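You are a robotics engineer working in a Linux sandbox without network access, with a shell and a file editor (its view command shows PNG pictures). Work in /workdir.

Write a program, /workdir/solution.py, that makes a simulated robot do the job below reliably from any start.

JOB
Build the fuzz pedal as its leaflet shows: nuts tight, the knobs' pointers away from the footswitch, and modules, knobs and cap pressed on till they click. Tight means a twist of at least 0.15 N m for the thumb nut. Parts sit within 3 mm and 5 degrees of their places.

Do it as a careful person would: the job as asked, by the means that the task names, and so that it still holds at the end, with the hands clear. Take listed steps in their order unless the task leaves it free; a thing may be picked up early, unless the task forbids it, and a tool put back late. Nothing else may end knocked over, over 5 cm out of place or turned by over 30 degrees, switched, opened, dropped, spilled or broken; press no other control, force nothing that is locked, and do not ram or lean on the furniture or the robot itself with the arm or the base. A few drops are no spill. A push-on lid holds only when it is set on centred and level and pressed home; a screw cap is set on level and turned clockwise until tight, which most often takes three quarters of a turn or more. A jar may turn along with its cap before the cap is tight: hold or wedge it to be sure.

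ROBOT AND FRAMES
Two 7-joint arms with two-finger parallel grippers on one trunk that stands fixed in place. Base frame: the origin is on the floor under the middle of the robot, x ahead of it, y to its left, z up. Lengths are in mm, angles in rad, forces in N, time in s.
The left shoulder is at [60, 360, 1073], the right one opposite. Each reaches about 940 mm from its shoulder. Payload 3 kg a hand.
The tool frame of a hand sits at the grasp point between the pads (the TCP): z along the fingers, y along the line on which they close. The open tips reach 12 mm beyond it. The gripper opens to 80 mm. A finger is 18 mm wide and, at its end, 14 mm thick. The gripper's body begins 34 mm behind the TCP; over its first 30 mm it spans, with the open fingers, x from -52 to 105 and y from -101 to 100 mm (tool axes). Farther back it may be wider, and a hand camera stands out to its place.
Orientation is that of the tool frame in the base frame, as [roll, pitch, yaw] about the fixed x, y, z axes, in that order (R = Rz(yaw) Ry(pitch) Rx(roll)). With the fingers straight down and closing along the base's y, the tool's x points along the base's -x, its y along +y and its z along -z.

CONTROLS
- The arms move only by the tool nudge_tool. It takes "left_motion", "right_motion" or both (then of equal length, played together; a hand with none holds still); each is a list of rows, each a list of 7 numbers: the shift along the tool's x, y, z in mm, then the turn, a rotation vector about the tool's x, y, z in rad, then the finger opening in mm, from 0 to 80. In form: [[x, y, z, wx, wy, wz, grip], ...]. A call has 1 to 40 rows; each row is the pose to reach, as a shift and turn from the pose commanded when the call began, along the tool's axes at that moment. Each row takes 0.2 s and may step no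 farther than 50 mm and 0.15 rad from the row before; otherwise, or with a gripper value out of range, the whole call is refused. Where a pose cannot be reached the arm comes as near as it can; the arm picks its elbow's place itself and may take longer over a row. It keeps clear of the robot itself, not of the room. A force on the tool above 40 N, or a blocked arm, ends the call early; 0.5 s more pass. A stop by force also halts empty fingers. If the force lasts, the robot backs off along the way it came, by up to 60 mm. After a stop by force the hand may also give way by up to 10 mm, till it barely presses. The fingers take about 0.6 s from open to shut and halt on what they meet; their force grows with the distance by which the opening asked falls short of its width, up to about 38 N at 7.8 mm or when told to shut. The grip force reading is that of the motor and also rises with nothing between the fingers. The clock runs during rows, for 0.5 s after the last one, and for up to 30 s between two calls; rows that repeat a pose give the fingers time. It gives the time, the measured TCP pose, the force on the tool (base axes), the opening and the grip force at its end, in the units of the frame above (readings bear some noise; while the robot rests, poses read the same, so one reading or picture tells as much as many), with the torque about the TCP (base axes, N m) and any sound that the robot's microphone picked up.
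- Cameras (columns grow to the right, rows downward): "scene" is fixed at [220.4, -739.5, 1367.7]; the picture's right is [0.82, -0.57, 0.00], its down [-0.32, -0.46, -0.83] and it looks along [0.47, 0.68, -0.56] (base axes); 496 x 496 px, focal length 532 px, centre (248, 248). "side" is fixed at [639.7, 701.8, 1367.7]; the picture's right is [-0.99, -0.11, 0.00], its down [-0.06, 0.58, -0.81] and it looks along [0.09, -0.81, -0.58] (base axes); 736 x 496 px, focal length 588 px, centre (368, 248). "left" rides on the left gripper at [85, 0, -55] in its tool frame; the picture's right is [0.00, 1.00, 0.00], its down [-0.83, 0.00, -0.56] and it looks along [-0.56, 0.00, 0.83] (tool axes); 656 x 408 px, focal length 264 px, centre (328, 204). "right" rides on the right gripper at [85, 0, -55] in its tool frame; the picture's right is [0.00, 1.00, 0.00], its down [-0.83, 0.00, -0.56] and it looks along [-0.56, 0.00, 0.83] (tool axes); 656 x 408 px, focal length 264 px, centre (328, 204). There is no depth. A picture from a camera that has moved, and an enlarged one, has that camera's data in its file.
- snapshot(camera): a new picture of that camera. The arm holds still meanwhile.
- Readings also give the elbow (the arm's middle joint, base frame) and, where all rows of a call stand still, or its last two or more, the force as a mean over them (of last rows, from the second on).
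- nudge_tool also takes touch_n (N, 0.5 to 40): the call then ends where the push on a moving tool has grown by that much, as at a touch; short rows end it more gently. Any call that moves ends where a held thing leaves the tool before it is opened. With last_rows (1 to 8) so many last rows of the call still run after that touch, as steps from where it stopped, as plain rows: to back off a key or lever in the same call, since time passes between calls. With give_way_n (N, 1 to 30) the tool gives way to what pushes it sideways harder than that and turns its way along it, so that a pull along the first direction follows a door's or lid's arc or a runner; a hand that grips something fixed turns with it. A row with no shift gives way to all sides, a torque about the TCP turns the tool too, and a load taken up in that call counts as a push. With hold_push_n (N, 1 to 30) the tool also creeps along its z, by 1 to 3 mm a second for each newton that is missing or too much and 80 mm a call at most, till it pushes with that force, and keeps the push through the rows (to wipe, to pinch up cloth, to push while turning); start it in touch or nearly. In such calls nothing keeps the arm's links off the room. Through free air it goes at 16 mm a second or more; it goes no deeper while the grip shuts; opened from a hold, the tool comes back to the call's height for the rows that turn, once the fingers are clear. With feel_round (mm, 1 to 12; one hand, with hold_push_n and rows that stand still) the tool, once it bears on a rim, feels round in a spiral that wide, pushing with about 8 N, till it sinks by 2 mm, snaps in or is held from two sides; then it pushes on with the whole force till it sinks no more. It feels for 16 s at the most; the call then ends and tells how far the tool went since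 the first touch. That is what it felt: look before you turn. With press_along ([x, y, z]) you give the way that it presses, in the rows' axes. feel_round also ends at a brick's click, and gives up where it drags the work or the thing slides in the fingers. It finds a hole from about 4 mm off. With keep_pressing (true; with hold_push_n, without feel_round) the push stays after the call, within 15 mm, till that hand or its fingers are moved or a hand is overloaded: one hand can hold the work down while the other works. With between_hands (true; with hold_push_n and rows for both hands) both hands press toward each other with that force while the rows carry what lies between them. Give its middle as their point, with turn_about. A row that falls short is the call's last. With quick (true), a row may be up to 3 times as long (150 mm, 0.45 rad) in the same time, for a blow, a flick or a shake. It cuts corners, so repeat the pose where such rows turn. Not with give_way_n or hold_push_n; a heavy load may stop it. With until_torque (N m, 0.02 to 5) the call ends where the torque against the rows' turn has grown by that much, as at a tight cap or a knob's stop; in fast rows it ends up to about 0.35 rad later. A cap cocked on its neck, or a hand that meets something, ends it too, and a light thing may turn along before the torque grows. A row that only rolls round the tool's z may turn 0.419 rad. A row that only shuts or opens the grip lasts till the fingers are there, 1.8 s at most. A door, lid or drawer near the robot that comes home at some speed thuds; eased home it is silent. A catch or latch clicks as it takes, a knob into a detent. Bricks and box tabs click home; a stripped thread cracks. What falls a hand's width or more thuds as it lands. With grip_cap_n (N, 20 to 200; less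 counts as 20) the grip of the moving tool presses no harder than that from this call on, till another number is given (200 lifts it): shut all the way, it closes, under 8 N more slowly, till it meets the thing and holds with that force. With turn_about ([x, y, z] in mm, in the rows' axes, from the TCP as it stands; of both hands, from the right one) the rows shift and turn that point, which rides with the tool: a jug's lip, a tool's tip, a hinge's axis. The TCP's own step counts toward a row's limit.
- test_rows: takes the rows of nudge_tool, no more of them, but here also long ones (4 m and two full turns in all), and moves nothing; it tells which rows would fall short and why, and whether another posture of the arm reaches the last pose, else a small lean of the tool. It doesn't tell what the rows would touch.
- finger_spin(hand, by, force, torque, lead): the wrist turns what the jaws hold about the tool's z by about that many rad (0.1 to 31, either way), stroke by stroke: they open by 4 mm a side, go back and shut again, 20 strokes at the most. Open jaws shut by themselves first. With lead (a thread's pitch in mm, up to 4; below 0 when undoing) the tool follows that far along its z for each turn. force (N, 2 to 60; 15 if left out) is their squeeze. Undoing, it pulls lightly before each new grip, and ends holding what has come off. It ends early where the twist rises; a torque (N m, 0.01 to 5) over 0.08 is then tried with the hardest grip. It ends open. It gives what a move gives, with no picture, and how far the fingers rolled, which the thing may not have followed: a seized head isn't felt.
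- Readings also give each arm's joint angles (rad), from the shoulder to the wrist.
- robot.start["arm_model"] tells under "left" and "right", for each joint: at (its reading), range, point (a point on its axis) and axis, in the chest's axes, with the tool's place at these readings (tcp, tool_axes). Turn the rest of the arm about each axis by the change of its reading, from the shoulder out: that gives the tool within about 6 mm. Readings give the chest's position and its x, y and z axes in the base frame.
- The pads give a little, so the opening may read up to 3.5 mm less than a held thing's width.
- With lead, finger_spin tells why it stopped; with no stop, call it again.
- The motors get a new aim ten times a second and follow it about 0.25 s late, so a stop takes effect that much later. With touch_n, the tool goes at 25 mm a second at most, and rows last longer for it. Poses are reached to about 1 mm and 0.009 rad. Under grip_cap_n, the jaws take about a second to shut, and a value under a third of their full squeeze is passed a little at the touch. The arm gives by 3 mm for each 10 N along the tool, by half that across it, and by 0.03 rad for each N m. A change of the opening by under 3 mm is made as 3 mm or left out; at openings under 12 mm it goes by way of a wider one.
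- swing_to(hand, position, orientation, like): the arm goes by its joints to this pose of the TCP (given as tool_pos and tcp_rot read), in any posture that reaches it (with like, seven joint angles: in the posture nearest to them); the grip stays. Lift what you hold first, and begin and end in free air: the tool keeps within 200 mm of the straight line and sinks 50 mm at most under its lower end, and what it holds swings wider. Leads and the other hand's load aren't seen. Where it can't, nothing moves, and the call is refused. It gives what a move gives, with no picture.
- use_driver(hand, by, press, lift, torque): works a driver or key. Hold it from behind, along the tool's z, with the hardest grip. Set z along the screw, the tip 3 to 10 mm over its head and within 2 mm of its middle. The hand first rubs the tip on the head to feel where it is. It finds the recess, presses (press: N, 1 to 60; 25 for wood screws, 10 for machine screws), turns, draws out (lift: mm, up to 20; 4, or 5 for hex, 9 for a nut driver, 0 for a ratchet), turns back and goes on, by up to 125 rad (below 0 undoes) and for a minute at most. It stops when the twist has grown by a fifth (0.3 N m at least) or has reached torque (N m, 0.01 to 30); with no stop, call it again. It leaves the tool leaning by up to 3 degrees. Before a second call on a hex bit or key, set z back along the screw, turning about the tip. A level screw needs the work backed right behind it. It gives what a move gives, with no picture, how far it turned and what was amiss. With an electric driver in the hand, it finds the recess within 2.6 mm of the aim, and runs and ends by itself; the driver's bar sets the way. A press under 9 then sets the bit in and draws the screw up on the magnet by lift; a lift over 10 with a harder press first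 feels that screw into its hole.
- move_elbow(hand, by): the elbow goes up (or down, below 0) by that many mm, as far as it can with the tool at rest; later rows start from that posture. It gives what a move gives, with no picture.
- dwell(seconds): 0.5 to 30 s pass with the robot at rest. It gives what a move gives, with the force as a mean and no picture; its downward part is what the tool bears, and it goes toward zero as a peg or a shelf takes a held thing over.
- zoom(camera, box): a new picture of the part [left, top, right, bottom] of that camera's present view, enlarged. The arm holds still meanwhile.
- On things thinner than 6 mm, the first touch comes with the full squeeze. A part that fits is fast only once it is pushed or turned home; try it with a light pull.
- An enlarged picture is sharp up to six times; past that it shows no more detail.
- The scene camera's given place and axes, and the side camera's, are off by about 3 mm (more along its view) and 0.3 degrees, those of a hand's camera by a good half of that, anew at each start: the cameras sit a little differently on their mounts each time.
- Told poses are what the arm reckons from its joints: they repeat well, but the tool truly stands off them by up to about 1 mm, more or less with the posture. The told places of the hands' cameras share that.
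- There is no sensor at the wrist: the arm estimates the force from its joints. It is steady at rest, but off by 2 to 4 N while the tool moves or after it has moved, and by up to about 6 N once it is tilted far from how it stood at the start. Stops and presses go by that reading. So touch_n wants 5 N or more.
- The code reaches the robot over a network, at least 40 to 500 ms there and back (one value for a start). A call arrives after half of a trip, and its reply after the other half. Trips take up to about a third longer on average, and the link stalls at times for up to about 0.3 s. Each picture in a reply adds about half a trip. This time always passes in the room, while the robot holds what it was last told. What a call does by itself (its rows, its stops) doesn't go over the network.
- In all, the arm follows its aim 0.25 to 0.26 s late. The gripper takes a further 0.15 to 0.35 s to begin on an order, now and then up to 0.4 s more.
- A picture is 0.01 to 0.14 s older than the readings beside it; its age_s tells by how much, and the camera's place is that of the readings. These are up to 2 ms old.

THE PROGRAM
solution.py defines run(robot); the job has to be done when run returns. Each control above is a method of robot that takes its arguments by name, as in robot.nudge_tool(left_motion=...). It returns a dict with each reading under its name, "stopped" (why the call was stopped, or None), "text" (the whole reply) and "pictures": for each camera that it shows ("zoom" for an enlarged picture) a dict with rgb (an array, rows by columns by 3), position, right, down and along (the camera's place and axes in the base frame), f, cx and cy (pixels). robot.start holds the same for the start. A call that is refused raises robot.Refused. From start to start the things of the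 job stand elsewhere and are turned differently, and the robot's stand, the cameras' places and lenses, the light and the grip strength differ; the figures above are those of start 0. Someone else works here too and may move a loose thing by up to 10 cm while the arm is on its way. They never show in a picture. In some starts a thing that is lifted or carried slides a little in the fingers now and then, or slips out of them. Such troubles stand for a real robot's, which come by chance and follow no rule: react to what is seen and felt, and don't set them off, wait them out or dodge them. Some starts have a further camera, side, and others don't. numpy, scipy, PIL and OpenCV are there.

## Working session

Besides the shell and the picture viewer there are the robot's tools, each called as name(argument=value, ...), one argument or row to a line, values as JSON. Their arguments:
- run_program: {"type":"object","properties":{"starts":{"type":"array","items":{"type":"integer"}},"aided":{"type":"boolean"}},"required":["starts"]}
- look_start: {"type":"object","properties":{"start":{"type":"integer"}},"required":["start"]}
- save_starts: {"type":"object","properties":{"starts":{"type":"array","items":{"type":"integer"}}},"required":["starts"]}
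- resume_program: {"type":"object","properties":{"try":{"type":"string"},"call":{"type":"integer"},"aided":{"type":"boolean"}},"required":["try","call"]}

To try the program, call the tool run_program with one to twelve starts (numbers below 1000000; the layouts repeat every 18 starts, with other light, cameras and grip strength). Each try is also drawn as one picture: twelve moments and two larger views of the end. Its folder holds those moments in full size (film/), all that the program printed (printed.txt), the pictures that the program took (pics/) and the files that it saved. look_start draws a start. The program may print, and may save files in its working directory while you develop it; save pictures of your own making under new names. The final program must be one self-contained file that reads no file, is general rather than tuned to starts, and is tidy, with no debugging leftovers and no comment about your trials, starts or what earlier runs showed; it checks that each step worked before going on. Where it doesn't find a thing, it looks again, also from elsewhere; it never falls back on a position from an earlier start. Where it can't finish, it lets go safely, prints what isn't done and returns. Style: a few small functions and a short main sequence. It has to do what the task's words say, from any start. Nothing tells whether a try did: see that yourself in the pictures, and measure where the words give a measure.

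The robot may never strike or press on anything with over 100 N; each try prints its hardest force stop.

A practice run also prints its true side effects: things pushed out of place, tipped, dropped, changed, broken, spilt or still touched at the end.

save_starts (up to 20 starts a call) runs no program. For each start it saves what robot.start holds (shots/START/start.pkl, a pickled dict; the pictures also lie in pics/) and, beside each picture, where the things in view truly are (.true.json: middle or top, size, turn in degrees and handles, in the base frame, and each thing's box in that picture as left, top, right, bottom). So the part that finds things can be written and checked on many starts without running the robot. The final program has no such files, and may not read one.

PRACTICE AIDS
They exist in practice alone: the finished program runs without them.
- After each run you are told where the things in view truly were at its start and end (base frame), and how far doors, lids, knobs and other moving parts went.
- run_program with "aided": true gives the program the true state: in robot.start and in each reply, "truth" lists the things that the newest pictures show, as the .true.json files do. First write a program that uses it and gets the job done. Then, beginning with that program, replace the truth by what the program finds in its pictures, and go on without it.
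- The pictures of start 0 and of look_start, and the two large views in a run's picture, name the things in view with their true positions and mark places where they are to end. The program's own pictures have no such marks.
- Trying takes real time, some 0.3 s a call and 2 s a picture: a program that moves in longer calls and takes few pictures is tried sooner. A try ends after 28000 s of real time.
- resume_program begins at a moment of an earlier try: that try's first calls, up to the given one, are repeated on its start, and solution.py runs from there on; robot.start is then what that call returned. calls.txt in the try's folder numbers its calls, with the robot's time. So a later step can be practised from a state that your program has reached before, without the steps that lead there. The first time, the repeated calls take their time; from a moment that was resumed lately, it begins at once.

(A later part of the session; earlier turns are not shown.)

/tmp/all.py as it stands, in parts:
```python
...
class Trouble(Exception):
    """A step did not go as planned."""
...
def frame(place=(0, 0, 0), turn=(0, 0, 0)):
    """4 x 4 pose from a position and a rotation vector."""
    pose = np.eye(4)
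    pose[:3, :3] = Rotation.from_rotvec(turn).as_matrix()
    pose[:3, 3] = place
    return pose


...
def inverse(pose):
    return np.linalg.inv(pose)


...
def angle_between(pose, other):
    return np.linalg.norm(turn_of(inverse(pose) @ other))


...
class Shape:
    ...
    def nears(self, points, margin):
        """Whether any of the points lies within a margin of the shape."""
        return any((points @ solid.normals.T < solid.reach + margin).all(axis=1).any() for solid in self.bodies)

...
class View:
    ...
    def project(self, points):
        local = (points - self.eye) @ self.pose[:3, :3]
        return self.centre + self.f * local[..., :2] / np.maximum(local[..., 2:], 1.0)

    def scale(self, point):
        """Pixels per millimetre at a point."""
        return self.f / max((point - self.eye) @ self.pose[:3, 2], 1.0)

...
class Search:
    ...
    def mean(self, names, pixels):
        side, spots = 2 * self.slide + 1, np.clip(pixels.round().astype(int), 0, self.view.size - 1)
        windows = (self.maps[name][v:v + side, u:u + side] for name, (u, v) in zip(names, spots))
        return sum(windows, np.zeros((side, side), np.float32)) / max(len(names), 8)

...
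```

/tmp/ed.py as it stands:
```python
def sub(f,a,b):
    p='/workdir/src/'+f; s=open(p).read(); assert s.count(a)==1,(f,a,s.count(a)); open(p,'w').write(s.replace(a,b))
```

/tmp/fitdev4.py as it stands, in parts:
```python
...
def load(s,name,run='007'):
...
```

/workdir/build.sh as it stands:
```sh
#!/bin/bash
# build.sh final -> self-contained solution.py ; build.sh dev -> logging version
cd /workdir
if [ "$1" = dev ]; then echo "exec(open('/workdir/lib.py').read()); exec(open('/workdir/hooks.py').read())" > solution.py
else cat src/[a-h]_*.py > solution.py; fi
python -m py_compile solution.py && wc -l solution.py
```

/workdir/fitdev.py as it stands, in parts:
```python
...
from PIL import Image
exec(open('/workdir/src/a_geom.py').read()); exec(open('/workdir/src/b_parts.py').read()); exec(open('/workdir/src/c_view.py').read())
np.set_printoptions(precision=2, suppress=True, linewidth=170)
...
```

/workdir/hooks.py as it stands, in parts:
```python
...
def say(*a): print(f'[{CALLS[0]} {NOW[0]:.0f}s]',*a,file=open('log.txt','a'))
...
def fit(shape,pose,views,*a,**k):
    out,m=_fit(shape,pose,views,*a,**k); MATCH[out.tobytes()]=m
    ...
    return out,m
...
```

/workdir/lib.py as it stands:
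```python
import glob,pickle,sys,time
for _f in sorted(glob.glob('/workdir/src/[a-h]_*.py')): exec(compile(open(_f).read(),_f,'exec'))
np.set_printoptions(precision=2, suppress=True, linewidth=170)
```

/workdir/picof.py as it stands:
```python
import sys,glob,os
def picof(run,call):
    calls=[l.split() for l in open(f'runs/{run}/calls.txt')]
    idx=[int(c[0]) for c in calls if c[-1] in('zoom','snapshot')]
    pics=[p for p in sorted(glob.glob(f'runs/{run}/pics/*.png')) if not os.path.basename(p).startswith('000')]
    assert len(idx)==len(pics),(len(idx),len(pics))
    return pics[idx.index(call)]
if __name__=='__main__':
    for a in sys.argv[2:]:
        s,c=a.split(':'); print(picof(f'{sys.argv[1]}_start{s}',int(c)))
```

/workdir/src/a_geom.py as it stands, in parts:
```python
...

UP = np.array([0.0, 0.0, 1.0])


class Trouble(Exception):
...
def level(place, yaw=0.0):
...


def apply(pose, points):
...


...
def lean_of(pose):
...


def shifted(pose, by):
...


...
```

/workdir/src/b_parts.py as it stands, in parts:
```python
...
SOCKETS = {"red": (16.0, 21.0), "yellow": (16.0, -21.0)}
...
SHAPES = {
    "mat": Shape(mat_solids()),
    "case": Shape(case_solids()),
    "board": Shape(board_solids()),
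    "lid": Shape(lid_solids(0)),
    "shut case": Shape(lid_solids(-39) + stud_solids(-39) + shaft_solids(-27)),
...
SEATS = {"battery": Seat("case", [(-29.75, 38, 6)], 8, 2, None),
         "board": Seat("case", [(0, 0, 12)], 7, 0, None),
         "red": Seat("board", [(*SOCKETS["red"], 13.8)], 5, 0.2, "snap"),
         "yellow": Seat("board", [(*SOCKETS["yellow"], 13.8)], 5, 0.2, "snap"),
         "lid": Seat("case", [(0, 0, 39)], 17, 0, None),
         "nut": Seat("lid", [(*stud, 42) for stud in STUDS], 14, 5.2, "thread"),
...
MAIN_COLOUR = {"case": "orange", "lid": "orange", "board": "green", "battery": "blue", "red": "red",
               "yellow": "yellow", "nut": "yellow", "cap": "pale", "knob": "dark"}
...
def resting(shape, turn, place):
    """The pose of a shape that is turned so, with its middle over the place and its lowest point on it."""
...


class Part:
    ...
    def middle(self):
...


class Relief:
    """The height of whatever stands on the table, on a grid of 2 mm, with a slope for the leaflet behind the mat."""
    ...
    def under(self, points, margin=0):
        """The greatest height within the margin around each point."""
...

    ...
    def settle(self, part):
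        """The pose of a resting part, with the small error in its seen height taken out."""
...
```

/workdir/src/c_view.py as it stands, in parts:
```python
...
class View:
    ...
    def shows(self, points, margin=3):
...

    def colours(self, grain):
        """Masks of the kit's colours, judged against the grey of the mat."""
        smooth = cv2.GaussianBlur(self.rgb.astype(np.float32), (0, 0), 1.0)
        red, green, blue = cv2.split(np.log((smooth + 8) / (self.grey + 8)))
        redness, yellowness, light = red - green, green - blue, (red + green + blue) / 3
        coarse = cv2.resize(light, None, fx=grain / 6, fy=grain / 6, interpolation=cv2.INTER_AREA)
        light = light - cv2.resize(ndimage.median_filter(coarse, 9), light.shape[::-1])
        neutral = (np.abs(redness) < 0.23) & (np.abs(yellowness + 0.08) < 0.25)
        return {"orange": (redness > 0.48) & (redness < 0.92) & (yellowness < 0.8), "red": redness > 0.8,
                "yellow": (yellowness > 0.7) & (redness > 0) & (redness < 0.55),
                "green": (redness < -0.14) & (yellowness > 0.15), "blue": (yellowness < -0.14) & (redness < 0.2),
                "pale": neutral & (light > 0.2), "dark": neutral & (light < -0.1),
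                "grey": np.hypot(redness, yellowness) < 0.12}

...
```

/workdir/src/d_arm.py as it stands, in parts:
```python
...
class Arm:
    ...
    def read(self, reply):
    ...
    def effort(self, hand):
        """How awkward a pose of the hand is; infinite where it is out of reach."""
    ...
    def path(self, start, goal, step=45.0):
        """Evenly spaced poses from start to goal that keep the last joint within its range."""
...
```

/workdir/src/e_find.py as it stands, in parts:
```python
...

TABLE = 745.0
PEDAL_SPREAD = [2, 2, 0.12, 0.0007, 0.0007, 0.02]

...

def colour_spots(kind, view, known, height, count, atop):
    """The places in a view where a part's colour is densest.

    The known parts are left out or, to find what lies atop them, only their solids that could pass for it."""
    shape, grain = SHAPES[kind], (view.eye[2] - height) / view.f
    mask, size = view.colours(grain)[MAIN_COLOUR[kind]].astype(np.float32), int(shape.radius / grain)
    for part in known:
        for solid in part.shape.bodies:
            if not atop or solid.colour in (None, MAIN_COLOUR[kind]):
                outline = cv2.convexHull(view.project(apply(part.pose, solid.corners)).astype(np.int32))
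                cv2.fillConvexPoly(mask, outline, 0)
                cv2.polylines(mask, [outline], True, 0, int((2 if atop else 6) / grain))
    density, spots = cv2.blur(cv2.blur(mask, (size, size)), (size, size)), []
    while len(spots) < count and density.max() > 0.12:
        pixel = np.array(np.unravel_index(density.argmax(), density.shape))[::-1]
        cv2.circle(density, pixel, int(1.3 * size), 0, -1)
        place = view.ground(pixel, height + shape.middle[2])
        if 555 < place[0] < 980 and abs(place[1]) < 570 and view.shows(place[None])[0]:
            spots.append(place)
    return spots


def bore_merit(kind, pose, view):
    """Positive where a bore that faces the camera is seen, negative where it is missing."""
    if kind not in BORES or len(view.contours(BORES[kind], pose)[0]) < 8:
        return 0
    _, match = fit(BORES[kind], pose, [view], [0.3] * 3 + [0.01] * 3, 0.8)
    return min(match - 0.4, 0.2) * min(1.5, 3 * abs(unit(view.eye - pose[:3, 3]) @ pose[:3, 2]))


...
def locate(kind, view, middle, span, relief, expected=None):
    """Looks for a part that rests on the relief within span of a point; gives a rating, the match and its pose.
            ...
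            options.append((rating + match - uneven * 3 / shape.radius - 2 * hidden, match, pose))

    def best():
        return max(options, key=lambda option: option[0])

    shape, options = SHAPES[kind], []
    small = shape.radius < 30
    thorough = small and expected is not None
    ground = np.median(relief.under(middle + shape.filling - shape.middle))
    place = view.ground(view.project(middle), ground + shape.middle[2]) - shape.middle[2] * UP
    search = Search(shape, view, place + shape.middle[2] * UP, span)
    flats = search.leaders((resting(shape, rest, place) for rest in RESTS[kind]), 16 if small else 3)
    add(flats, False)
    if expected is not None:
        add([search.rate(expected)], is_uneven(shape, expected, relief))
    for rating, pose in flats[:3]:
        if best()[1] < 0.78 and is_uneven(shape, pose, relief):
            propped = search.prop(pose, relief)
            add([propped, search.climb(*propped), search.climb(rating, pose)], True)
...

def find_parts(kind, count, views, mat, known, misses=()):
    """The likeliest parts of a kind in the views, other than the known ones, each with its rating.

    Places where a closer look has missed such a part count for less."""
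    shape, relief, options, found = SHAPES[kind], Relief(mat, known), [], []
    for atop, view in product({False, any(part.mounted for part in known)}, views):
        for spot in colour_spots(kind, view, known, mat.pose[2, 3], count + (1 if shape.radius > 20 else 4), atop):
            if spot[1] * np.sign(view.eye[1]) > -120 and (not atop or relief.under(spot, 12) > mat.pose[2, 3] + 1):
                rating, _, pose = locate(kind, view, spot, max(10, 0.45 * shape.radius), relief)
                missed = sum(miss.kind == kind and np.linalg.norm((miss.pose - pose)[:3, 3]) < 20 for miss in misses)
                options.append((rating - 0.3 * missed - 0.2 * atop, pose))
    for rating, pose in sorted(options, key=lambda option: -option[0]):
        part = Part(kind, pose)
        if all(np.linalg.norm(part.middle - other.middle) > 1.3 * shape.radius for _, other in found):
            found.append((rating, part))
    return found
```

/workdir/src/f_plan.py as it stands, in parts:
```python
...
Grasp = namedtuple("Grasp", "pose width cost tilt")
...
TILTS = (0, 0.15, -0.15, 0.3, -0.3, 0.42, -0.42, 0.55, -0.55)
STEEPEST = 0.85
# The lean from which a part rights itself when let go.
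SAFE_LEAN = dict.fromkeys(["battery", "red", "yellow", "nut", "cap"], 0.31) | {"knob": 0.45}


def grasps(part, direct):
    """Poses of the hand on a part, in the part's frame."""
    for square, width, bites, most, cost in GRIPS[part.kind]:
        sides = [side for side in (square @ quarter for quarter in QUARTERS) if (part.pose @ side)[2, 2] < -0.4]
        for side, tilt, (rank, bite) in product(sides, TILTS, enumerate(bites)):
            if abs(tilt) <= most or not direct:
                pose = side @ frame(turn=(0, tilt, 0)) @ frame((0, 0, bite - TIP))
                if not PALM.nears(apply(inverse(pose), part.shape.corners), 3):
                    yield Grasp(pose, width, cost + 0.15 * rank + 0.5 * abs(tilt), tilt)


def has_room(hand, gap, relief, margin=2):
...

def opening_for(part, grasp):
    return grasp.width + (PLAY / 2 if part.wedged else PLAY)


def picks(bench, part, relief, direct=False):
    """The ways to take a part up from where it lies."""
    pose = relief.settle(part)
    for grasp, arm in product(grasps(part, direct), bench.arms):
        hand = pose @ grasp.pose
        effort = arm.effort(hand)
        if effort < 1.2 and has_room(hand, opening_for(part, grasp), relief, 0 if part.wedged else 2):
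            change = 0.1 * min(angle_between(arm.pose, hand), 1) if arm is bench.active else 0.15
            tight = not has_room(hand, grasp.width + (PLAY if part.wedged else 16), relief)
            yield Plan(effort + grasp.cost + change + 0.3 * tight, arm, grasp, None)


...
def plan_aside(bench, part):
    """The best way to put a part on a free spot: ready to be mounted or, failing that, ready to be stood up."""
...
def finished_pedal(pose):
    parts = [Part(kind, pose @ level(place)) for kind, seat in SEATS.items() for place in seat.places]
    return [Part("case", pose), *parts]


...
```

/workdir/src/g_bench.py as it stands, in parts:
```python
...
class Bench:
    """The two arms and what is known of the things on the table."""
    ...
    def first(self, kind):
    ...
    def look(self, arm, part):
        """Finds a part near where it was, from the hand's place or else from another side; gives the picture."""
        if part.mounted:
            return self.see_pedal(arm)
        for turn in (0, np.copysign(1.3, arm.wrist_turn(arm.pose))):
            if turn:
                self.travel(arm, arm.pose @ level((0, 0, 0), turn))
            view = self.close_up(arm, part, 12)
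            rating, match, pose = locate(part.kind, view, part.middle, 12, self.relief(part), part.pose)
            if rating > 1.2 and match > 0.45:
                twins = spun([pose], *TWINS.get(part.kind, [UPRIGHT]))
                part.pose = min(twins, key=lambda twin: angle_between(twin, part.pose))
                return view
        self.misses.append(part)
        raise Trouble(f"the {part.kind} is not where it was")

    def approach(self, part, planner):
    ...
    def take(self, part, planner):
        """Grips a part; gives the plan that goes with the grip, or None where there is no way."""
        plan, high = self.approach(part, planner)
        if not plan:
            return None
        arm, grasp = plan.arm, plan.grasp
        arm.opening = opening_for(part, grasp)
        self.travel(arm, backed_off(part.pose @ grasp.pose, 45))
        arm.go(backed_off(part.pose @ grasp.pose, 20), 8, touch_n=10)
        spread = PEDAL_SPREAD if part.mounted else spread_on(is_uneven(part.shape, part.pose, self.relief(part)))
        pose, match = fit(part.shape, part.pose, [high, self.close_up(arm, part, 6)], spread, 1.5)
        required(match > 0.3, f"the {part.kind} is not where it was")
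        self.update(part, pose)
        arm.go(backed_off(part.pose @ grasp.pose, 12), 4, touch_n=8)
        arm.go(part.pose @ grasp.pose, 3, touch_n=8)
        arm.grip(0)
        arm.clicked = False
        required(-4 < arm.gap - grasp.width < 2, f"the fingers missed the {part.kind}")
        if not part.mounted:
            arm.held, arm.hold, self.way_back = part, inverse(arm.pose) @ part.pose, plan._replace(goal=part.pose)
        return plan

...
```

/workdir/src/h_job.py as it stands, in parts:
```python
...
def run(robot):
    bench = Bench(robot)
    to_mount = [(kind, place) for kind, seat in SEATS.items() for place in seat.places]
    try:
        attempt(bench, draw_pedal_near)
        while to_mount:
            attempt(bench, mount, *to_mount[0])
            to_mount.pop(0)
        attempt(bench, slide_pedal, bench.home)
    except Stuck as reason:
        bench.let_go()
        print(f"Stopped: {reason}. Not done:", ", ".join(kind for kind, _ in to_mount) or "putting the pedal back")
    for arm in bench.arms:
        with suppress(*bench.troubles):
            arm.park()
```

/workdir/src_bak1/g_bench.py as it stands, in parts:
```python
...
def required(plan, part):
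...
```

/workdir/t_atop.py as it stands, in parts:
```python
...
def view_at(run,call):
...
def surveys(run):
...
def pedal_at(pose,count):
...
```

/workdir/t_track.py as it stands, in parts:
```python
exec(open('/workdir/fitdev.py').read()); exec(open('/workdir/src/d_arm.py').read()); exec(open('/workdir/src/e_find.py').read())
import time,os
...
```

View /workdir/v/a.jpg

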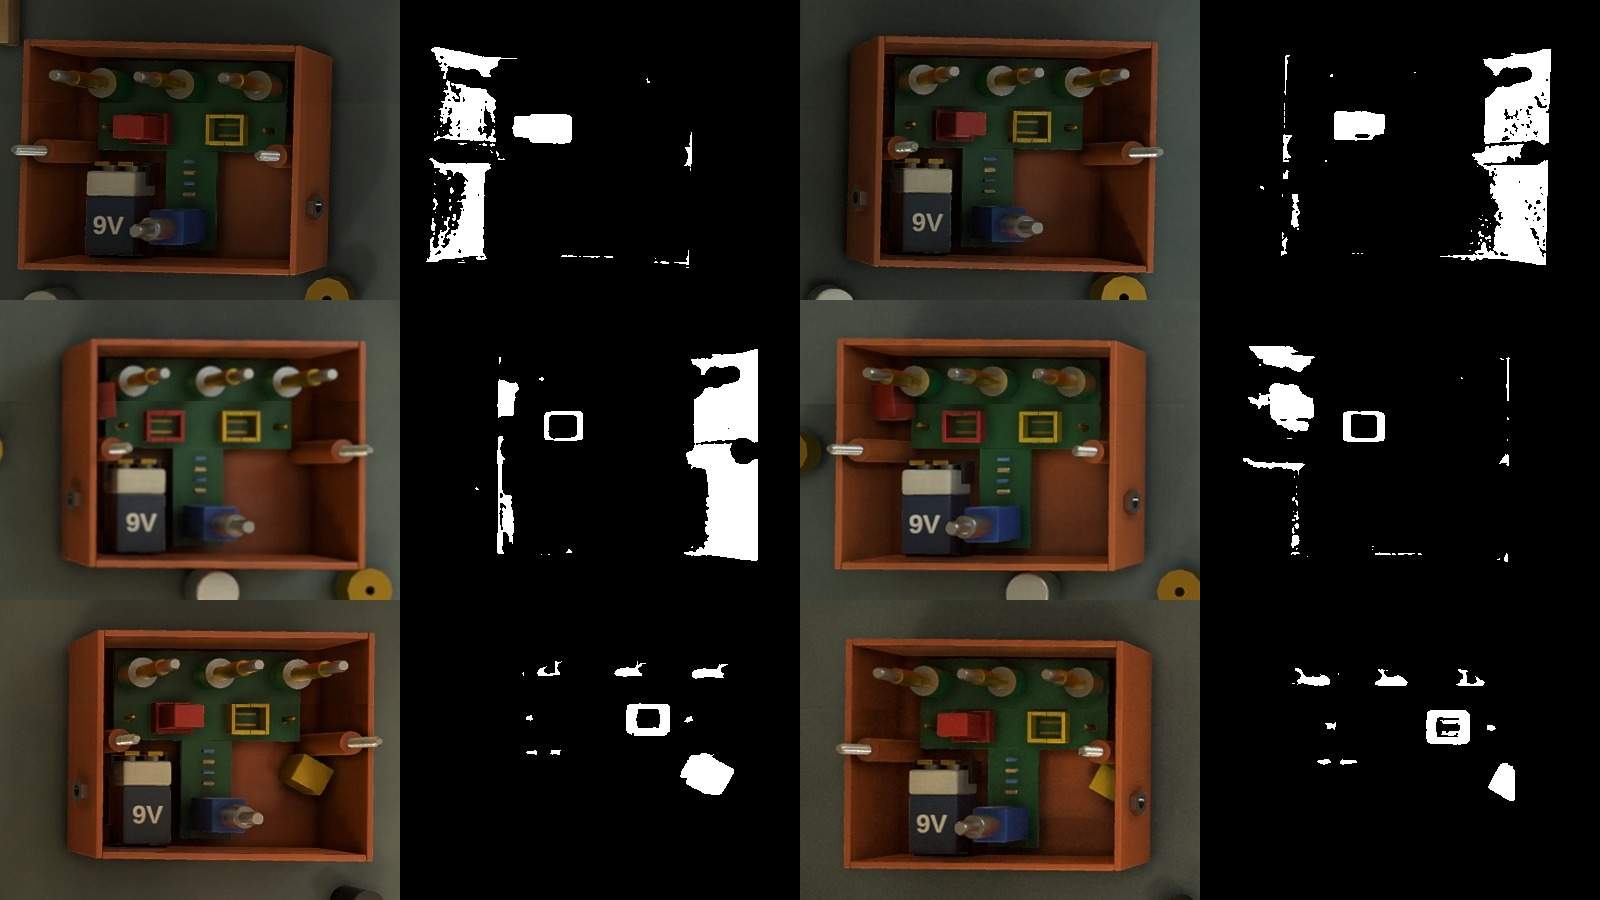

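```bash
cd /workdir; cat > t_a3.py <<'E'
exec(open('t_atop.py').read().split("if __name__")[0])
def tones(v):
    s=cv2.GaussianBlur(v.rgb.astype(np.float32),(0,0),1.0); r,g,b=cv2.split(np.log((s+8)/(v.grey+8))); return r-g,g-b
for run in sorted(os.path.basename(f) for f in glob.glob('runs/068*')+glob.glob('runs/059*')+glob.glob('runs/060*')):
    L=open(f'runs/{run}/log.txt').read().split('\n'); i=next(k for k,l in enumerate(L) if 'SURVEY' in l)
    P={l.split()[2]:np.array(re.search(r'\] +\w+ \[(.*?)\]',l)[1].split(),float) for l in L[i+1:i+13]}
    views=[view_at(run,c) for c in surveys(run)[0]]; line=run
    for v in views:
        R,Y=tones(v)
        for k,h in(('red',7),('case',75)):
            if P[k][1]*np.sign(v.eye[1])<-100: continue
            u,w=v.project(P[k]).astype(int); h=int(h*v.scale(P[k])); r,y=R[w-h:w+h,max(0,u-h):u+h],Y[w-h:w+h,max(0,u-h):u+h]; m=r>0.8
            if m.sum()>20: line+=f' | {k} {m.mean():.2f} r{np.percentile(r[m],[10,90]).round(2)} r-y{np.percentile((r-y)[m],[5,50,95]).round(2)}'
    print(line)
E
python t_a3.py | cut -c1-230
```

```text
059_start61 | red 0.99 r[1.06 1.12] r-y[0.88 0.92 0.96] | case 0.23 r[0.83 0.96] r-y[-0.02  0.11  0.52] | case 0.18 r[0.81 0.89] r-y[0.04 0.13 0.2 ]
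059_start63 | red 0.95 r[0.97 1.05] r-y[0.85 0.91 0.96] | case 0.18 r[0.81 0.93] r-y[-0.06  0.16  0.65] | red 0.99 r[1.08 1.19] r-y[0.85 0.93 1.13] | case 0.19 r[0.81 0.89] r-y[0.01 0.15 0.35]
059_start66 | red 0.94 r[0.99 1.05] r-y[0.91 0.98 1.04] | case 0.17 r[0.81 0.92] r-y[-0.06  0.11  0.48] | red 0.94 r[1.18 1.25] r-y[0.97 1.06 1.12] | case 0.19 r[0.81 0.9 ] r-y[-0.01  0.14  0.4 ]
059_start72 | red 0.75 r[0.94 1.03] r-y[0.77 0.96 0.99] | case 0.12 r[0.8  0.84] r-y[0.11 0.2  0.28]
059_start74 | red 0.97 r[1.05 1.09] r-y[0.94 1.01 1.04] | case 0.24 r[0.82 0.97] r-y[0.06 0.21 0.56] | case 0.15 r[0.81 0.89] r-y[0.05 0.14 0.47]
059_start75 | red 1.00 r[1.03 1.06] r-y[0.92 0.95 0.98] | case 0.25 r[0.82 0.99] r-y[0.06 0.27 0.78] | case 0.29 r[0.81 0.94] r-y[0.01 0.16 0.56]
060_start66 | red 0.94 r[0.98 1.06] r-y[0.88 0.98 1.03] | case 0.19 r[0.81 0.96] r-y[-0.07  0.13  0.77] | red 0.97 r[1.17 1.25] r-y[0.96 1.05 1.1 ] | case 0.19 r[0.81 0.89] r-y[-0.01  0.14  0.39]
060_start72 | red 0.75 r[0.96 1.03] r-y[0.78 0.95 0.99] | case 0.13 r[0.8  0.84] r-y[0.11 0.2  0.27]
068_start18 | red 0.87 r[0.96 0.99] r-y[0.82 0.93 0.95] | case 0.17 r[0.81 0.91] r-y[0.08 0.19 0.46]
068_start19 | red 0.98 r[1.02 1.09] r-y[0.88 0.95 0.97] | case 0.23 r[0.82 0.93] r-y[0.   0.24 0.77] | case 0.13 r[0.8  0.87] r-y[0.05 0.16 0.49]
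068_start20 | red 0.95 r[1.   1.08] r-y[0.85 0.92 0.99] | case 0.25 r[0.81 0.99] r-y[-0.04  0.24  0.74] | case 0.22 r[0.81 0.9 ] r-y[-0.01  0.13  0.52]
068_start21 | red 1.00 r[1.05 1.09] r-y[0.91 0.97 1.  ] | case 0.25 r[0.82 0.98] r-y[-0.01  0.1   0.39] | case 0.23 r[0.81 0.93] r-y[0.01 0.13 0.33]
068_start22 | red 0.95 r[0.95 1.18] r-y[0.89 0.96 1.06] | case 0.21 r[0.82 0.99] r-y[0.   0.2  0.72] | red 1.00 r[1.19 1.25] r-y[1.02 1.07 1.12] | case 0.25 r[0.81 0.9 ] r-y[0.05 0.19 0.51]
068_start23 | red 1.00 r[1.07 1.13] r-y[0.94 1.   1.04] | case 0.26 r[0.82 0.96] r-y[0.01 0.32 0.75] | case 0.10 r[0.8 0.9] r-y[0.03 0.15 0.47]
068_start24 | red 0.84 r[0.98 1.11] r-y[0.9  0.96 0.98] | case 0.24 r[0.81 0.98] r-y[0.03 0.15 0.58] | red 0.98 r[1.09 1.19] r-y[0.92 1.03 1.09] | case 0.24 r[0.81 0.92] r-y[0.02 0.14 0.43]
068_start25 | red 0.95 r[1.13 1.2 ] r-y[0.93 1.   1.02] | case 0.23 r[0.82 0.99] r-y[-0.01  0.16  0.63] | case 0.10 r[0.8  0.84] r-y[0.02 0.11 0.15]
```

```bash
cd /workdir; cp -r src src_bak7; cat /tmp/ed.py; cat > /tmp/e1.py <<'E'
exec(open('/tmp/ed.py').read())
sub('c_view.py','''        return {"orange": (redness > 0.48) & (redness < 0.92) & (yellowness < 0.8), "red": redness > 0.8,
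''','''        return {"orange": (redness > 0.48) & (redness < 0.92) & (yellowness < 0.8),
                "red": (redness > 0.8) & (redness - yellowness > 0.6),
''')
sub('c_view.py','''    def colours(self, grain):''','''    def covered(self, parts, rim, colours=None):
        """Mask of what the parts cover, or only their solids of some colours, with a rim in pixels."""
        mask = np.zeros(self.rgb.shape[:2], np.uint8)
        for part in parts:
            for solid in part.shape.bodies:
                if not part.covered and (colours is None or solid.colour in colours):
                    outline = cv2.convexHull(self.project(apply(part.pose, solid.corners)).astype(np.int32))
                    cv2.fillConvexPoly(mask, outline, 1)
                    cv2.polylines(mask, [outline], True, 1, int(rim))
        return mask > 0

    def landing(self, shape, pixel, relief):
        """Where on the ray through a pixel the middle of a shape is when it rests on the relief."""
        for height in np.arange(TABLE + 70, TABLE - 20, -2):
            ground = np.median(relief.under(self.ground(pixel, height + shape.middle[2]) + shape.filling - shape.middle))
            if ground >= height:
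                break
        return self.ground(pixel, min(ground, height + 2) + shape.middle[2])

    def colours(self, grain):''')
s=open('src/e_find.py').read()
a=s.index('def colour_spots'); b=s.index('def bore_merit')
s=s[:a]+'''def colour_spots(kind, view, known, relief, count, atop):
    """The places in a view where a part's colour is densest, beside the known parts or else atop them."""
    shape, colour, grain = SHAPES[kind], MAIN_COLOUR[kind], (view.eye[2] - TABLE) / view.f
    taken, size = view.covered(known, 6 / grain), int(shape.radius / grain)
    mask = view.colours(grain)[colour] & (taken & ~view.covered(known, 2 / grain, (None, colour)) if atop else ~taken)
    density, spots = cv2.blur(cv2.blur(mask.astype(np.float32), (size, size)), (size, size)), []
    while len(spots) < count and density.max() > 0.12:
        pixel = np.array(np.unravel_index(density.argmax(), density.shape))[::-1]
        cv2.circle(density, pixel, int(1.3 * size), 0, -1)
        place = view.landing(shape, pixel, relief)
        if 555 < place[0] < 980 and abs(place[1]) < 570 and view.shows(place[None])[0]:
            spots.append(place)
    return spots


'''+s[b:]
a=s.index('def find_parts')
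s=s[:a]+'''def next_seat(kind, known):
    """The pose in which a part bears on the seat that is to be filled next, if that is one for its kind."""
    pedal = [part for part in known if part.mounted]
    return [pedal[0].pose @ level(place + SEATS[kind].bears * UP)
            for due, place in STEPS[len(pedal) - 1:len(pedal)] if due == kind]


def find_parts(kind, count, views, mat, known, misses=()):
    """The likeliest parts of a kind in the views, other than the known ones, each with its rating.

    Places where a closer look has missed such a part count for less."""
    shape, relief, options, found = SHAPES[kind], Relief(mat, known), [], []
    for atop, view in product({False, any(part.mounted for part in known)}, views):
        spots = colour_spots(kind, view, known, relief, count + (1 if shape.radius > 20 else 4), atop)
        seats = [(apply(seat, shape.middle), seat) for seat in next_seat(kind, known) if atop]
        for spot, expected in [(spot, None) for spot in spots] + seats:
            if spot[1] * np.sign(view.eye[1]) > -120:
                rating, _, pose = locate(kind, view, spot, max(10, 0.45 * shape.radius), relief, expected)
                missed = sum(miss.kind == kind and np.linalg.norm((miss.pose - pose)[:3, 3]) < 20 for miss in misses)
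                options.append((rating - 0.3 * missed - 0.2 * atop, pose))
    for rating, pose in sorted(options, key=lambda option: -option[0]):
        part = Part(kind, pose)
        if all(np.linalg.norm(part.middle - other.middle) > 1.3 * shape.radius for _, other in found):
            found.append((rating, part))
    return found
'''
open('src/e_find.py','w').write(s)
sub('e_find.py','''    ground = np.median(relief.under(middle + shape.filling - shape.middle))
    place = view.ground(view.project(middle), ground + shape.middle[2]) - shape.middle[2] * UP
''','''    place = view.landing(shape, view.project(middle), relief) - shape.middle[2] * UP
''')
sub('b_parts.py','''KIT = [''','''STEPS = [(kind, place) for kind, seat in SEATS.items() for place in seat.places]
KIT = [''')
sub('f_plan.py','''    parts = [Part(kind, pose @ level(place)) for kind, seat in SEATS.items() for place in seat.places]
    return [Part("case", pose), *parts]''','''    return [Part("case", pose), *(Part(kind, pose @ level(place)) for kind, place in STEPS)]''')
sub('h_job.py','''    bench = Bench(robot)
    to_mount = [(kind, place) for kind, seat in SEATS.items() for place in seat.places]
''','''    bench, to_mount = Bench(robot), list(STEPS)
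''')
sub('e_find.py','''TABLE = 745.0
''','')
sub('a_geom.py','''UP = np.array([0.0, 0.0, 1.0])
''','''UP = np.array([0.0, 0.0, 1.0])
TABLE = 745.0
''')
E
python /tmp/e1.py; cat > t_a4.py <<'E'
exec(open('t_atop.py').read().split("if __name__")[0])
def state(run,call):
    L=open(f'runs/{run}/log.txt').read().split('\n'); i=next(k for k,l in enumerate(L) if 'SURVEY' in l and int(l[1:].split()[0])>=call)
    mat=Part('mat',level(np.array(re.search(r'mat \[(.*?)\]',L[i])[1].split(),float),np.radians(float(re.search(r'yaw (\S+)',L[i])[1]))))
    rows=[l for l in L[i+1:i+13] if ' yaw ' in l and 'TAKE' not in l]; n=sum('True' in l for l in rows)
    P=[(l.split()[2],np.array(re.search(r'\] +\w+ \[(.*?)\]',l)[1].split(),float),float(re.search(r'yaw (\S+)',l)[1]),float(re.search(r'lean (\S+)',l)[1]),'True' in l) for l in rows]
    R=level((0,0,0),np.radians(P[0][2])); pose=shifted(R,P[0][1]-apply(R,SHAPES['case'].middle))
    return mat,pedal_at(pose,n-1),[p for p in P if not p[4]]
if __name__=='__main__':
  for run in sys.argv[1:]:
    for k,(c0,c1) in enumerate(surveys(run)):
        if not k: continue
        views=[view_at(run,c) for c in (c0,c1)]; mat,known,old=state(run,c1); due=STEPS[len(known)-1][0] if len(known)<12 else ''; line=f'{run} {c0} due {due}:'; t0=time.time(); seat=next_seat(due,known) if due else []
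        for kind in dict.fromkeys(KIT):
            k=KIT.count(kind)-sum(p.kind==kind for p in known)
            if not k: continue
            got=find_parts(kind,k,views,mat,known)
            for r,p in got[:k]:
                known.append(p); os_=[o for o in old if o[0]==kind]; o=min(os_,key=lambda o:np.linalg.norm(o[1]-p.middle)) if os_ else None
                if o is None or np.linalg.norm(o[1]-p.middle)>5 or abs(o[3]-np.degrees(lean_of(p.pose)))>15 and kind not in SOCKETS: line+=f' {kind} NEW {r:.2f} {p.middle.round()} l{np.degrees(lean_of(p.pose)):.0f} was {o and (o[1].round(),o[3])};'
            if kind==due: line+=' ['+' '.join(f'{r:.2f}'+'s'*bool(np.linalg.norm(p.middle-apply(seat[0],p.shape.middle))<8) for r,p in got[:k+2])+']'
        print(line,f'{time.time()-t0:.0f}s',flush=True)
E
(python t_a4.py 068_start18 068_start19 068_start20 > o1.txt 2>&1 &) ; timeout 560 python t_a4.py 068_start21 068_start22 068_start23 068_start24 068_start25 > o2.txt 2>&1; cat o1.txt o2.txt | cut -c1-260
```

```text
def sub(f,a,b):
    p='/workdir/src/'+f; s=open(p).read(); assert s.count(a)==1,(f,a,s.count(a)); open(p,'w').write(s.replace(a,b))
068_start18 37 due battery: [2.22 0.74] 31s
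068_start18 130 due battery: [2.18 0.78 0.60] 30s
068_start18 201 due board: [1.62 0.43] 33s
068_start18 233 due board: [1.70] 30s
068_start18 302 due red: red NEW 1.76 [704.  29. 771.] l0 was (array([741.,  85., 757.]), 0.2); [1.76s 1.11 1.04] 23s
068_start18 322 due red: red NEW 1.78 [705.  30. 771.] l0 was (array([702., -56., 762.]), 89.9); [1.78s 1.30 1.12] 25s
068_start18 346 due red: red NEW 1.80 [704.  32. 768.] l90 was (array([702., -57., 761.]), 89.9); [1.80s 1.14 1.13] 24s
068_start18 377 due red: red NEW 1.77 [704.  32. 768.] l90 was (array([707.,  81., 754.]), 89.8); [1.77s 1.01 0.97] 24s
068_start18 397 due red: red NEW 1.78 [703.  37. 770.] l90 was (array([675., -67., 759.]), 89.9); [1.78s 1.13 1.09] 25s
068_start19 92 due board: [1.73 0.50] 34s
068_start19 123 due board: [1.72 0.48] 33s
068_start19 155 due board: [1.73] 44s
068_start19 242 due yellow: [2.29 1.82 1.73] 26s
068_start19 304 due yellow: [2.28 1.91] 29s
068_start19 357 due lid: [2.21 1.50] 24s
068_start19 539 due knob: knob NEW 1.87 [724. -17. 798.] l0 was (array([767., -33., 756.]), 77.2); [1.88 1.87 1.69 0.84] 15s
068_start19 607 due knob: knob NEW 1.86 [707.  -8. 800.] l0 was (array([764.,  -8., 757.]), 79.6); [1.86 0.92 0.89] 21s
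068_start19 627 due knob: knob NEW 1.82 [710.  -9. 799.] l0 was (array([620.,  35., 756.]), 83.8); [1.82 0.94 0.93] 20s
068_start19 647 due knob: knob NEW 1.83 [707.  -8. 800.] l0 was (array([840., 161., 757.]), 90.1); [1.83 1.14 0.93] 20s
068_start19 669 due knob: knob NEW 1.84 [707.  -8. 799.] l0 was (array([832., 163., 771.]), 80.6); [1.84 0.99 0.95] 20s
068_start19 693 due knob: knob NEW 1.89 [709.  -9. 799.] l0 was (array([617., -34., 757.]), 83.7); [1.89 0.96 0.89] 19s
068_start21 145 due red: red NEW 1.90 [702.  33. 778.] l122 was (array([715.,  66., 762.]), 89.7); [1.90 1.77 1.39] 24s
068_start21 167 due red: red NEW 1.84 [703.  32. 777.] l122 was (array([716.,  66., 762.]), 89.8); [1.84 1.72 1.38] 23s
068_start21 188 due red: red NEW 1.92 [702.  34. 781.] l120 was (array([715.,  66., 762.]), 89.9); [1.92 1.80 1.24] 22s
068_start21 209 due red: red NEW 1.89 [703.  33. 779.] l122 was (array([716.,  66., 762.]), 89.9); [1.89 1.73 1.15] 22s
068_start21 230 due red: red NEW 1.89 [702.  32. 776.] l123 was (array([716.,  65., 763.]), 90.0); [1.89 1.76 1.03] 21s
068_start22 36 due battery: [2.16 0.84s] 29s
068_start22 73 due battery: [2.16 0.82 0.72s] 30s
068_start22 110 due battery: [2.14 0.78s] 30s
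068_start22 158 due battery: [2.17 0.79] 33s
068_start22 346 due red: lid NEW 2.23 [ 820. -181.  772.] l0 was (array([ 820., -181.,  766.]), 1.2); [2.34 1.86 1.80] 23s
068_start22 400 due yellow: [2.30 1.88] 19s
068_start23 81 due battery: lid NEW 2.28 [ 823. -260.  774.] l1 was (array([ 822., -259.,  770.]), 0.6); [2.07 0.74] 31s
068_start23 136 due board: [1.76 0.46] 31s
068_start23 167 due board: [1.69 0.46] 34s
068_start23 238 due red: lid NEW 2.22 [ 823. -260.  775.] l1 was (array([ 822., -259.,  770.]), 0.9); red NEW 1.88 [707.  39. 777.] l125 was (array([737.,  45., 770.]), 89.9); [1.88 1.65 1.29] 26s
068_start23 259 due red: lid NEW 2.28 [ 823. -260.  775.] l1 was (array([ 822., -259.,  770.]), 1.0); red NEW 1.89 [707.  39. 777.] l52 was (array([736.,  46., 768.]), 90.0); [1.89 1.74 1.21] 26s
068_start23 278 due red: red NEW 1.85 [707.  38. 779.] l126 was (array([736.,  46., 770.]), 0.5); [1.85 1.65 1.27] knob NEW 2.08 [ 664. -387.  750.] l1 was (array([ 664., -382.,  756.]), 0.1); 26s
068_start23 299 due red: red NEW 1.91 [707.  38. 779.] l55 was (array([737.,  46., 769.]), 89.9); [1.91 1.56 1.38] 26s
068_start23 320 due red: lid NEW 2.30 [ 823. -259.  775.] l1 was (array([ 822., -259.,  769.]), 1.0); red NEW 1.91 [707.  39. 777.] l127 was (array([737.,  48., 770.]), 0.8); [1.91 1.57 1.35] 25s
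068_start24 26 due battery: [2.01 0.72] red NEW 2.32 [637. -98. 754.] l90 was (array([ 641., -101.,  753.]), 90.2); 33s
```

```bash
cd /workdir; cat > /tmp/e2.py <<'E'
exec(open('/tmp/ed.py').read())
s=open('src/e_find.py').read()
a=s.index('def next_seat'); b=s.index('def find_parts')
open('src/e_find.py','w').write(s[:a]+s[b:])
sub('e_find.py','''        spots = colour_spots(kind, view, known, relief, count + (1 if shape.radius > 20 else 4), atop)
        seats = [(apply(seat, shape.middle), seat) for seat in next_seat(kind, known) if atop]
        for spot, expected in [(spot, None) for spot in spots] + seats:
            if spot[1] * np.sign(view.eye[1]) > -120:
                rating, _, pose = locate(kind, view, spot, max(10, 0.45 * shape.radius), relief, expected)
''','''        for spot in colour_spots(kind, view, known, relief, count + (1 if shape.radius > 20 else 4), atop):
            if spot[1] * np.sign(view.eye[1]) > -120:
                rating, _, pose = locate(kind, view, spot, max(10, 0.45 * shape.radius), relief)
''')
E
python /tmp/e2.py; sed -i 's/seat=next_seat(due,known) if due else \[\]/seat=[known[0].pose@level(STEPS[len(known)-1][1])] if due else [frame()]/; s/^            if not k: continue/            if not k or os.environ.get("DUE") and kind!=due: continue/' t_a4.py; export DUE=1; (python t_a4.py 068_start18 068_start19 068_start20 > o1.txt 2>&1 &) ; timeout 560 python t_a4.py 068_start21 068_start23 068_start24 068_start25 > o2.txt 2>&1; cat o1.txt o2.txt | grep -v "due board"| cut -c1-200
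```

```text
grep: (standard input): binary file matches
```

```bash
cd /workdir; sleep 30; cat o1.txt o2.txt | tr -d '\000' | grep -av "due board"| cut -c1-200
```

```text
068_start18 37 due battery: [2.22 0.87] 1s
068_start18 130 due battery: [2.18 0.75] 1s
068_start18 302 due red: red NEW 1.76 [704.  29. 771.] l0 was (array([741.,  85., 757.]), 0.2); [1.76s 1.11 1.04] 3s
068_start18 322 due red: red NEW 1.76 [702.  29. 771.] l0 was (array([702., -56., 762.]), 89.9); [1.76s 1.30 1.12] 4s
068_start18 346 due red: red NEW 1.80 [704.  32. 768.] l90 was (array([702., -57., 761.]), 89.9); [1.80s 1.14 1.13] 4s
068_start18 377 due red: red NEW 1.77 [704.  32. 768.] l90 was (array([707.,  81., 754.]), 89.8); [1.77s 1.01 0.97] 3s
068_start18 397 due red: red NEW 1.78 [703.  37. 770.] l90 was (array([675., -67., 759.]), 89.9); [1.78s 1.13 1.09] 5s
068_start19 242 due yellow: [2.29 1.82 1.73] 2s
068_start19 304 due yellow: [2.28 1.79s 1.53] 3s
068_start19 357 due lid: [2.21] 1s
068_start19 539 due knob: knob NEW 1.86 [724. -17. 798.] l0 was (array([767., -33., 756.]), 77.2); [1.88 1.86 1.69 0.84] 17s
068_start19 607 due knob: knob NEW 1.86 [707.  -8. 800.] l0 was (array([764.,  -8., 757.]), 79.6); [1.86 0.89 0.88] 14s
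068_start19 627 due knob: knob NEW 1.82 [710.  -9. 799.] l0 was (array([620.,  35., 756.]), 83.8); [1.82 0.94 0.87] 12s
068_start19 647 due knob: knob NEW 1.83 [707.  -8. 800.] l0 was (array([840., 161., 757.]), 90.1); [1.83 1.14 0.97] 13s
068_start19 669 due knob: knob NEW 1.84 [707.  -8. 799.] l0 was (array([832., 163., 771.]), 80.6); [1.84 0.95 0.86] 10s
068_start19 693 due knob: knob NEW 1.89 [709.  -9. 799.] l0 was (array([617., -34., 757.]), 83.7); [1.89 0.89 0.89] 9s
068_start20 59 due battery: [1.99 1.13] 1s
068_start20 120 due battery: [2.03 0.89] 2s
068_start20 200 due red: [2.11 1.42 1.27] 4s
068_start20 245 due red: [2.26 1.46 1.37] 3s
068_start20 422 due yellow: [2.06 1.76 1.68s] 4s
due red: [2.11 1.88 1.42] 32s
068_start20 245 due red: [2.26 1.86 1.46] yellow NEW 2.10 [750. 204. 760.] l85 was (array([749., 204., 766.]), 88.7); 34s
068_start21 145 due red: [1.77 1.39 1.11] 4s
068_start21 167 due red: [1.72 1.38 1.17] 6s
068_start21 188 due red: [1.80 1.24 1.02] 4s
068_start21 209 due red: [1.73 1.15 1.14] 4s
068_start21 230 due red: [1.76 1.03 0.93] 5s
068_start23 81 due battery: [2.07 0.94] 2s
068_start23 238 due red: [1.65 1.29 1.27] 4s
068_start23 259 due red: [1.74 1.21 1.19] 5s
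068_start23 278 due red: [1.65 1.27 1.23] 6s
068_start23 299 due red: [1.56 1.38 1.37] 6s
068_start23 320 due red: [1.57 1.35 1.32] 7s
068_start24 26 due battery: [2.01 0.98] 1s
068_start24 197 due yellow: [2.24 1.66s 1.58] 2s
068_start24 229 due yellow: [2.04 1.77 1.75s] 5s
068_start24 248 due yellow: [2.03 1.81 1.59] 6s
068_start24 268 due yellow: [2.06 1.88s 1.58] 8s
068_start24 287 due yellow: [2.04 1.87s 1.56] 5s
068_start25 40 due battery: [2.15 0.83] 2s
068_start25 85 due battery: [2.16 0.89] 2s
068_start25 122 due battery: [2.15 1.02] 1s
068_start25 166 due battery: [2.12 0.85] 2s
068_start25 236 due battery: [1.55s 0.98] 5s
068_start25 257 due battery: battery NEW 1.67 [658.  27. 771.] l12 was (array([657.,  29., 763.]), 0.1); [1.67s 0.86] 4s
068_start25 278 due battery: [1.67s 0.87] 3s
068_start25 299 due battery: [1.70s 0.95] 4s
068_start25 320 due battery: [1.66s 0.84] 4s
```

```bash
cd /workdir; cat > /tmp/e3.py <<'E'
exec(open('/tmp/ed.py').read())
sub('f_plan.py','''    """Poses of the hand on a part, in the part's frame."""
''','''    """Poses of the hand on a part, in the part's frame. A wedged part may be taken off its middle."""
    slides = (0, 4, -4) if part.wedged and not direct else (0,)
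''')
sub('f_plan.py','''        for side, tilt, (rank, bite) in product(sides, TILTS, enumerate(bites)):
            if abs(tilt) <= most or not direct:
                pose = side @ frame(turn=(0, tilt, 0)) @ frame((0, 0, bite - TIP))
                if not PALM.nears(apply(inverse(pose), part.shape.corners), 3):
                    yield Grasp(pose, width, cost + 0.15 * rank + 0.5 * abs(tilt), tilt)
''','''        for side, tilt, slide, (rank, bite) in product(sides, TILTS, slides, enumerate(bites)):
            if abs(tilt) <= most or not direct:
                pose = side @ frame(turn=(0, tilt, 0)) @ frame((slide, 0, bite - TIP))
                if not PALM.nears(apply(inverse(pose), part.shape.corners), 3):
                    yield Grasp(pose, width, cost + 0.15 * rank + 0.5 * abs(tilt) + 0.05 * abs(slide), tilt)
''')
E
python /tmp/e3.py; cat > t_in.py <<'E'
exec(open('t_atop.py').read().split("if __name__")[0])
class R:
    start=pickle.load(open('shots/3/start.pkl','rb')); Refused=KeyError
b=Bench(R); b.mat=Part('mat',level((753.21,85.47,747.6)))
def test(kind,count,cpos,cyaw,pose):
    Rz=level((0,0,0),np.radians(cyaw)); cp=shifted(Rz,np.array(cpos)-apply(Rz,SHAPES['case'].middle)); part=Part(kind,pose)
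    b.parts=pedal_at(cp,count)+[part]; b.reserved=finished_pedal(cp); rel=b.relief(part); part.wedged=True; out=[]
    P=rel.settle(part); G=[(P@g.pose,g) for g in grasps(part,False)]; G=[(h,g) for h,g in G if min(a.effort(h) for a in b.arms)<1.2]
    for tol in (3,0,-2,-4,-6):
        out.append(sum(has_room(h,g.width+tol,rel,0) for h,g in G))
    print(kind,out,bool(plan_aside(b,part)))
def lying(p,yaw,rest): return level(p,np.radians(yaw))@rest
test('battery',0,(688.91,-10.99,776.42),.8,frame((662.35,28.85,759.61),(0,-np.radians(12),0)))
test('knob',9,(690.84,-3.28,775.7),-1.7,level((707,-11,789.7)))
test('yellow',3,(689.2,1.48,775.88),-1,lying((720.98,-21.19,766.37),-4.8,LYING))
test('yellow',3,(688.7,-1.83,776.3),-.5,lying((668.02,-53.26,760),-30,LYING))
test('red',2,(688.98,26.88,774.63),-1.2,lying((736.12,55.36,768.39),7.8,EDGEWAYS))
rng=np.random.default_rng(0); cp=level((690,0,747.6))
for kind,count in(('red',2),('knob',8),('nut',5),('cap',10),('battery',0)):
    res=[]
    while len(res)<40:
        b.parts=pedal_at(cp,count); rel=b.relief(); shape=SHAPES[kind]; xy=np.array([690,0])+rng.uniform(-1,1,2)*(50,62); rest=RESTS[kind][rng.integers(len(RESTS[kind]))]
        pts=apply(resting(shape,rest,np.r_[xy,0]),shape.filling); h=rel.under(pts)
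        if h.max()>(747.6+42.1 if count>4 else 747.6+14.1): continue
        part=Part(kind,resting(shape,rest,np.r_[xy,h.max()])); b.parts.append(part)
        r=[any(picks(b,part,rel))]; part.wedged=True; G=[(part.pose@g.pose,g) for g in grasps(part,False)]; G=[(h,g) for h,g in G if min(a.effort(h) for a in b.arms)<1.2]
        res.append(r+[any(has_room(h,g.width+tol,rel,0) for h,g in G) for tol in(3,0,-4)])
    print(kind,np.mean(res,0))
E
python t_in.py
```

```text
battery [np.int64(0), np.int64(108), np.int64(108), np.int64(134), np.int64(134)] False
knob [np.int64(18), np.int64(18), np.int64(18), np.int64(18), np.int64(18)] True
yellow [np.int64(0), np.int64(0), np.int64(0), np.int64(0), np.int64(0)] False
yellow [np.int64(0), np.int64(0), np.int64(0), np.int64(0), np.int64(0)] False
red [np.int64(0), np.int64(0), np.int64(0), np.int64(0), np.int64(0)] False
red [0.45 0.68 0.72 0.78]
knob [0.72 0.88 0.9  0.93]
nut [0.5  0.68 0.68 0.8 ]
cap [0.93 1.   1.   1.  ]
battery [0.68 0.85 0.85 0.85]
```

```bash
cd /workdir; cat > /tmp/e4.py <<'E'
exec(open('/tmp/ed.py').read())
sub('f_plan.py','''def opening_for(part, grasp):''','''def tightness(hand, grasp, relief, wedged):
    """How cramped the fingers are round a part, from 0 for ample room; infinite where they do not fit."""
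    rooms = ROOMS if wedged else ROOMS[2:]
    fits = list(takewhile(lambda room: has_room(hand, grasp.width + room[0], relief, room[1]), rooms))
    return len(rooms) - len(fits) if fits else np.inf


def opening_for(part, grasp):''')
sub('f_plan.py','''        if effort < 1.2 and has_room(hand, opening_for(part, grasp), relief, 0 if part.wedged else 2):
            change = 0.1 * min(angle_between(arm.pose, hand), 1) if arm is bench.active else 0.15
            tight = not has_room(hand, grasp.width + (PLAY if part.wedged else 16), relief)
''','''        if effort < 1.2 and (tight := tightness(hand, grasp, relief, part.wedged)) < np.inf:
            change = 0.1 * min(angle_between(arm.pose, hand), 1) if arm is bench.active else 0.15
''')
sub('f_plan.py','''STEEPEST = 0.85
''','''STEEPEST = 0.85
# The play of the jaws and the margin round the fingers, from grazing what stands beside a part to ample room.
ROOMS = [(-2, 0), (PLAY / 2, 0), (PLAY, 2), (16, 2)]
''')
sub('g_bench.py','''        self.misses.append(part)
        raise Trouble(f"the {part.kind} is not where it was")
''','''        self.miss(part)

    def miss(self, part):
        self.misses.append(part)
        raise Trouble(f"the {part.kind} is not where it was")
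''')
sub('g_bench.py','''        required(match > 0.3, f"the {part.kind} is not where it was")
''','''        if match < 0.3:
            self.miss(part)
''')
E
python /tmp/e4.py; sed -i '/^rng=/,$d' t_in.py; python t_in.py; python --version
cat > exp.py <<'E'
_nudge=Arm.nudge; RNG=np.random.default_rng(); DROPS=[]; EARLY=RNG.random()<0.35; BENCH=[]
_engage=Bench.engage
def engage(s,arm): BENCH[:]=[s]; _engage(s,arm)
Bench.engage=engage
def nudge(s,rows,**k):
    rows=np.array(rows,float)
    if s.held and not s.held.mounted and not k and not rows[:,6].any() and np.linalg.norm(rows[-1,:3])>15 and len(DROPS)<4 and s.gap>3 and (EARLY or s.held.kind in('lid','nut','knob','cap')) and DROPS.count(s.held.kind)<(2 if s.held.kind=='knob' else 1):
        at=apply(inverse(BENCH[0].first('case').pose)@s.pose,rows[:,:3]+s.hold[:3,3]); over=np.flatnonzero((np.abs(at[:,:2])<(60,75)).all(1))
        if len(over) and RNG.random()<0.4:
            n=int(RNG.choice(over))+1; rows=np.vstack([rows,rows[-1:],rows[-1:],rows[-1:]])[:n+3]; rows[max(n-2,0):,6]=min(80,s.gap+12)
            _nudge(s,rows); _nudge(s,[[0]*6+[0]]*2); s.stopped='dropped'; DROPS.append(s.held.kind)
            say('DROPPED',s.held.kind,s.pose[:3,3],s.gap); print('DROP',s.held.kind); return
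    _nudge(s,rows,**k)
Arm.nudge=nudge
E
./build.sh dev
```

```text
battery [np.int64(0), np.int64(108), np.int64(108), np.int64(134), np.int64(134)] True
knob [np.int64(18), np.int64(18), np.int64(18), np.int64(18), np.int64(18)] True
yellow [np.int64(0), np.int64(0), np.int64(0), np.int64(0), np.int64(0)] False
yellow [np.int64(0), np.int64(0), np.int64(0), np.int64(0), np.int64(0)] False
red [np.int64(0), np.int64(0), np.int64(0), np.int64(0), np.int64(0)] False
Python 3.13.15
1 solution.py
```

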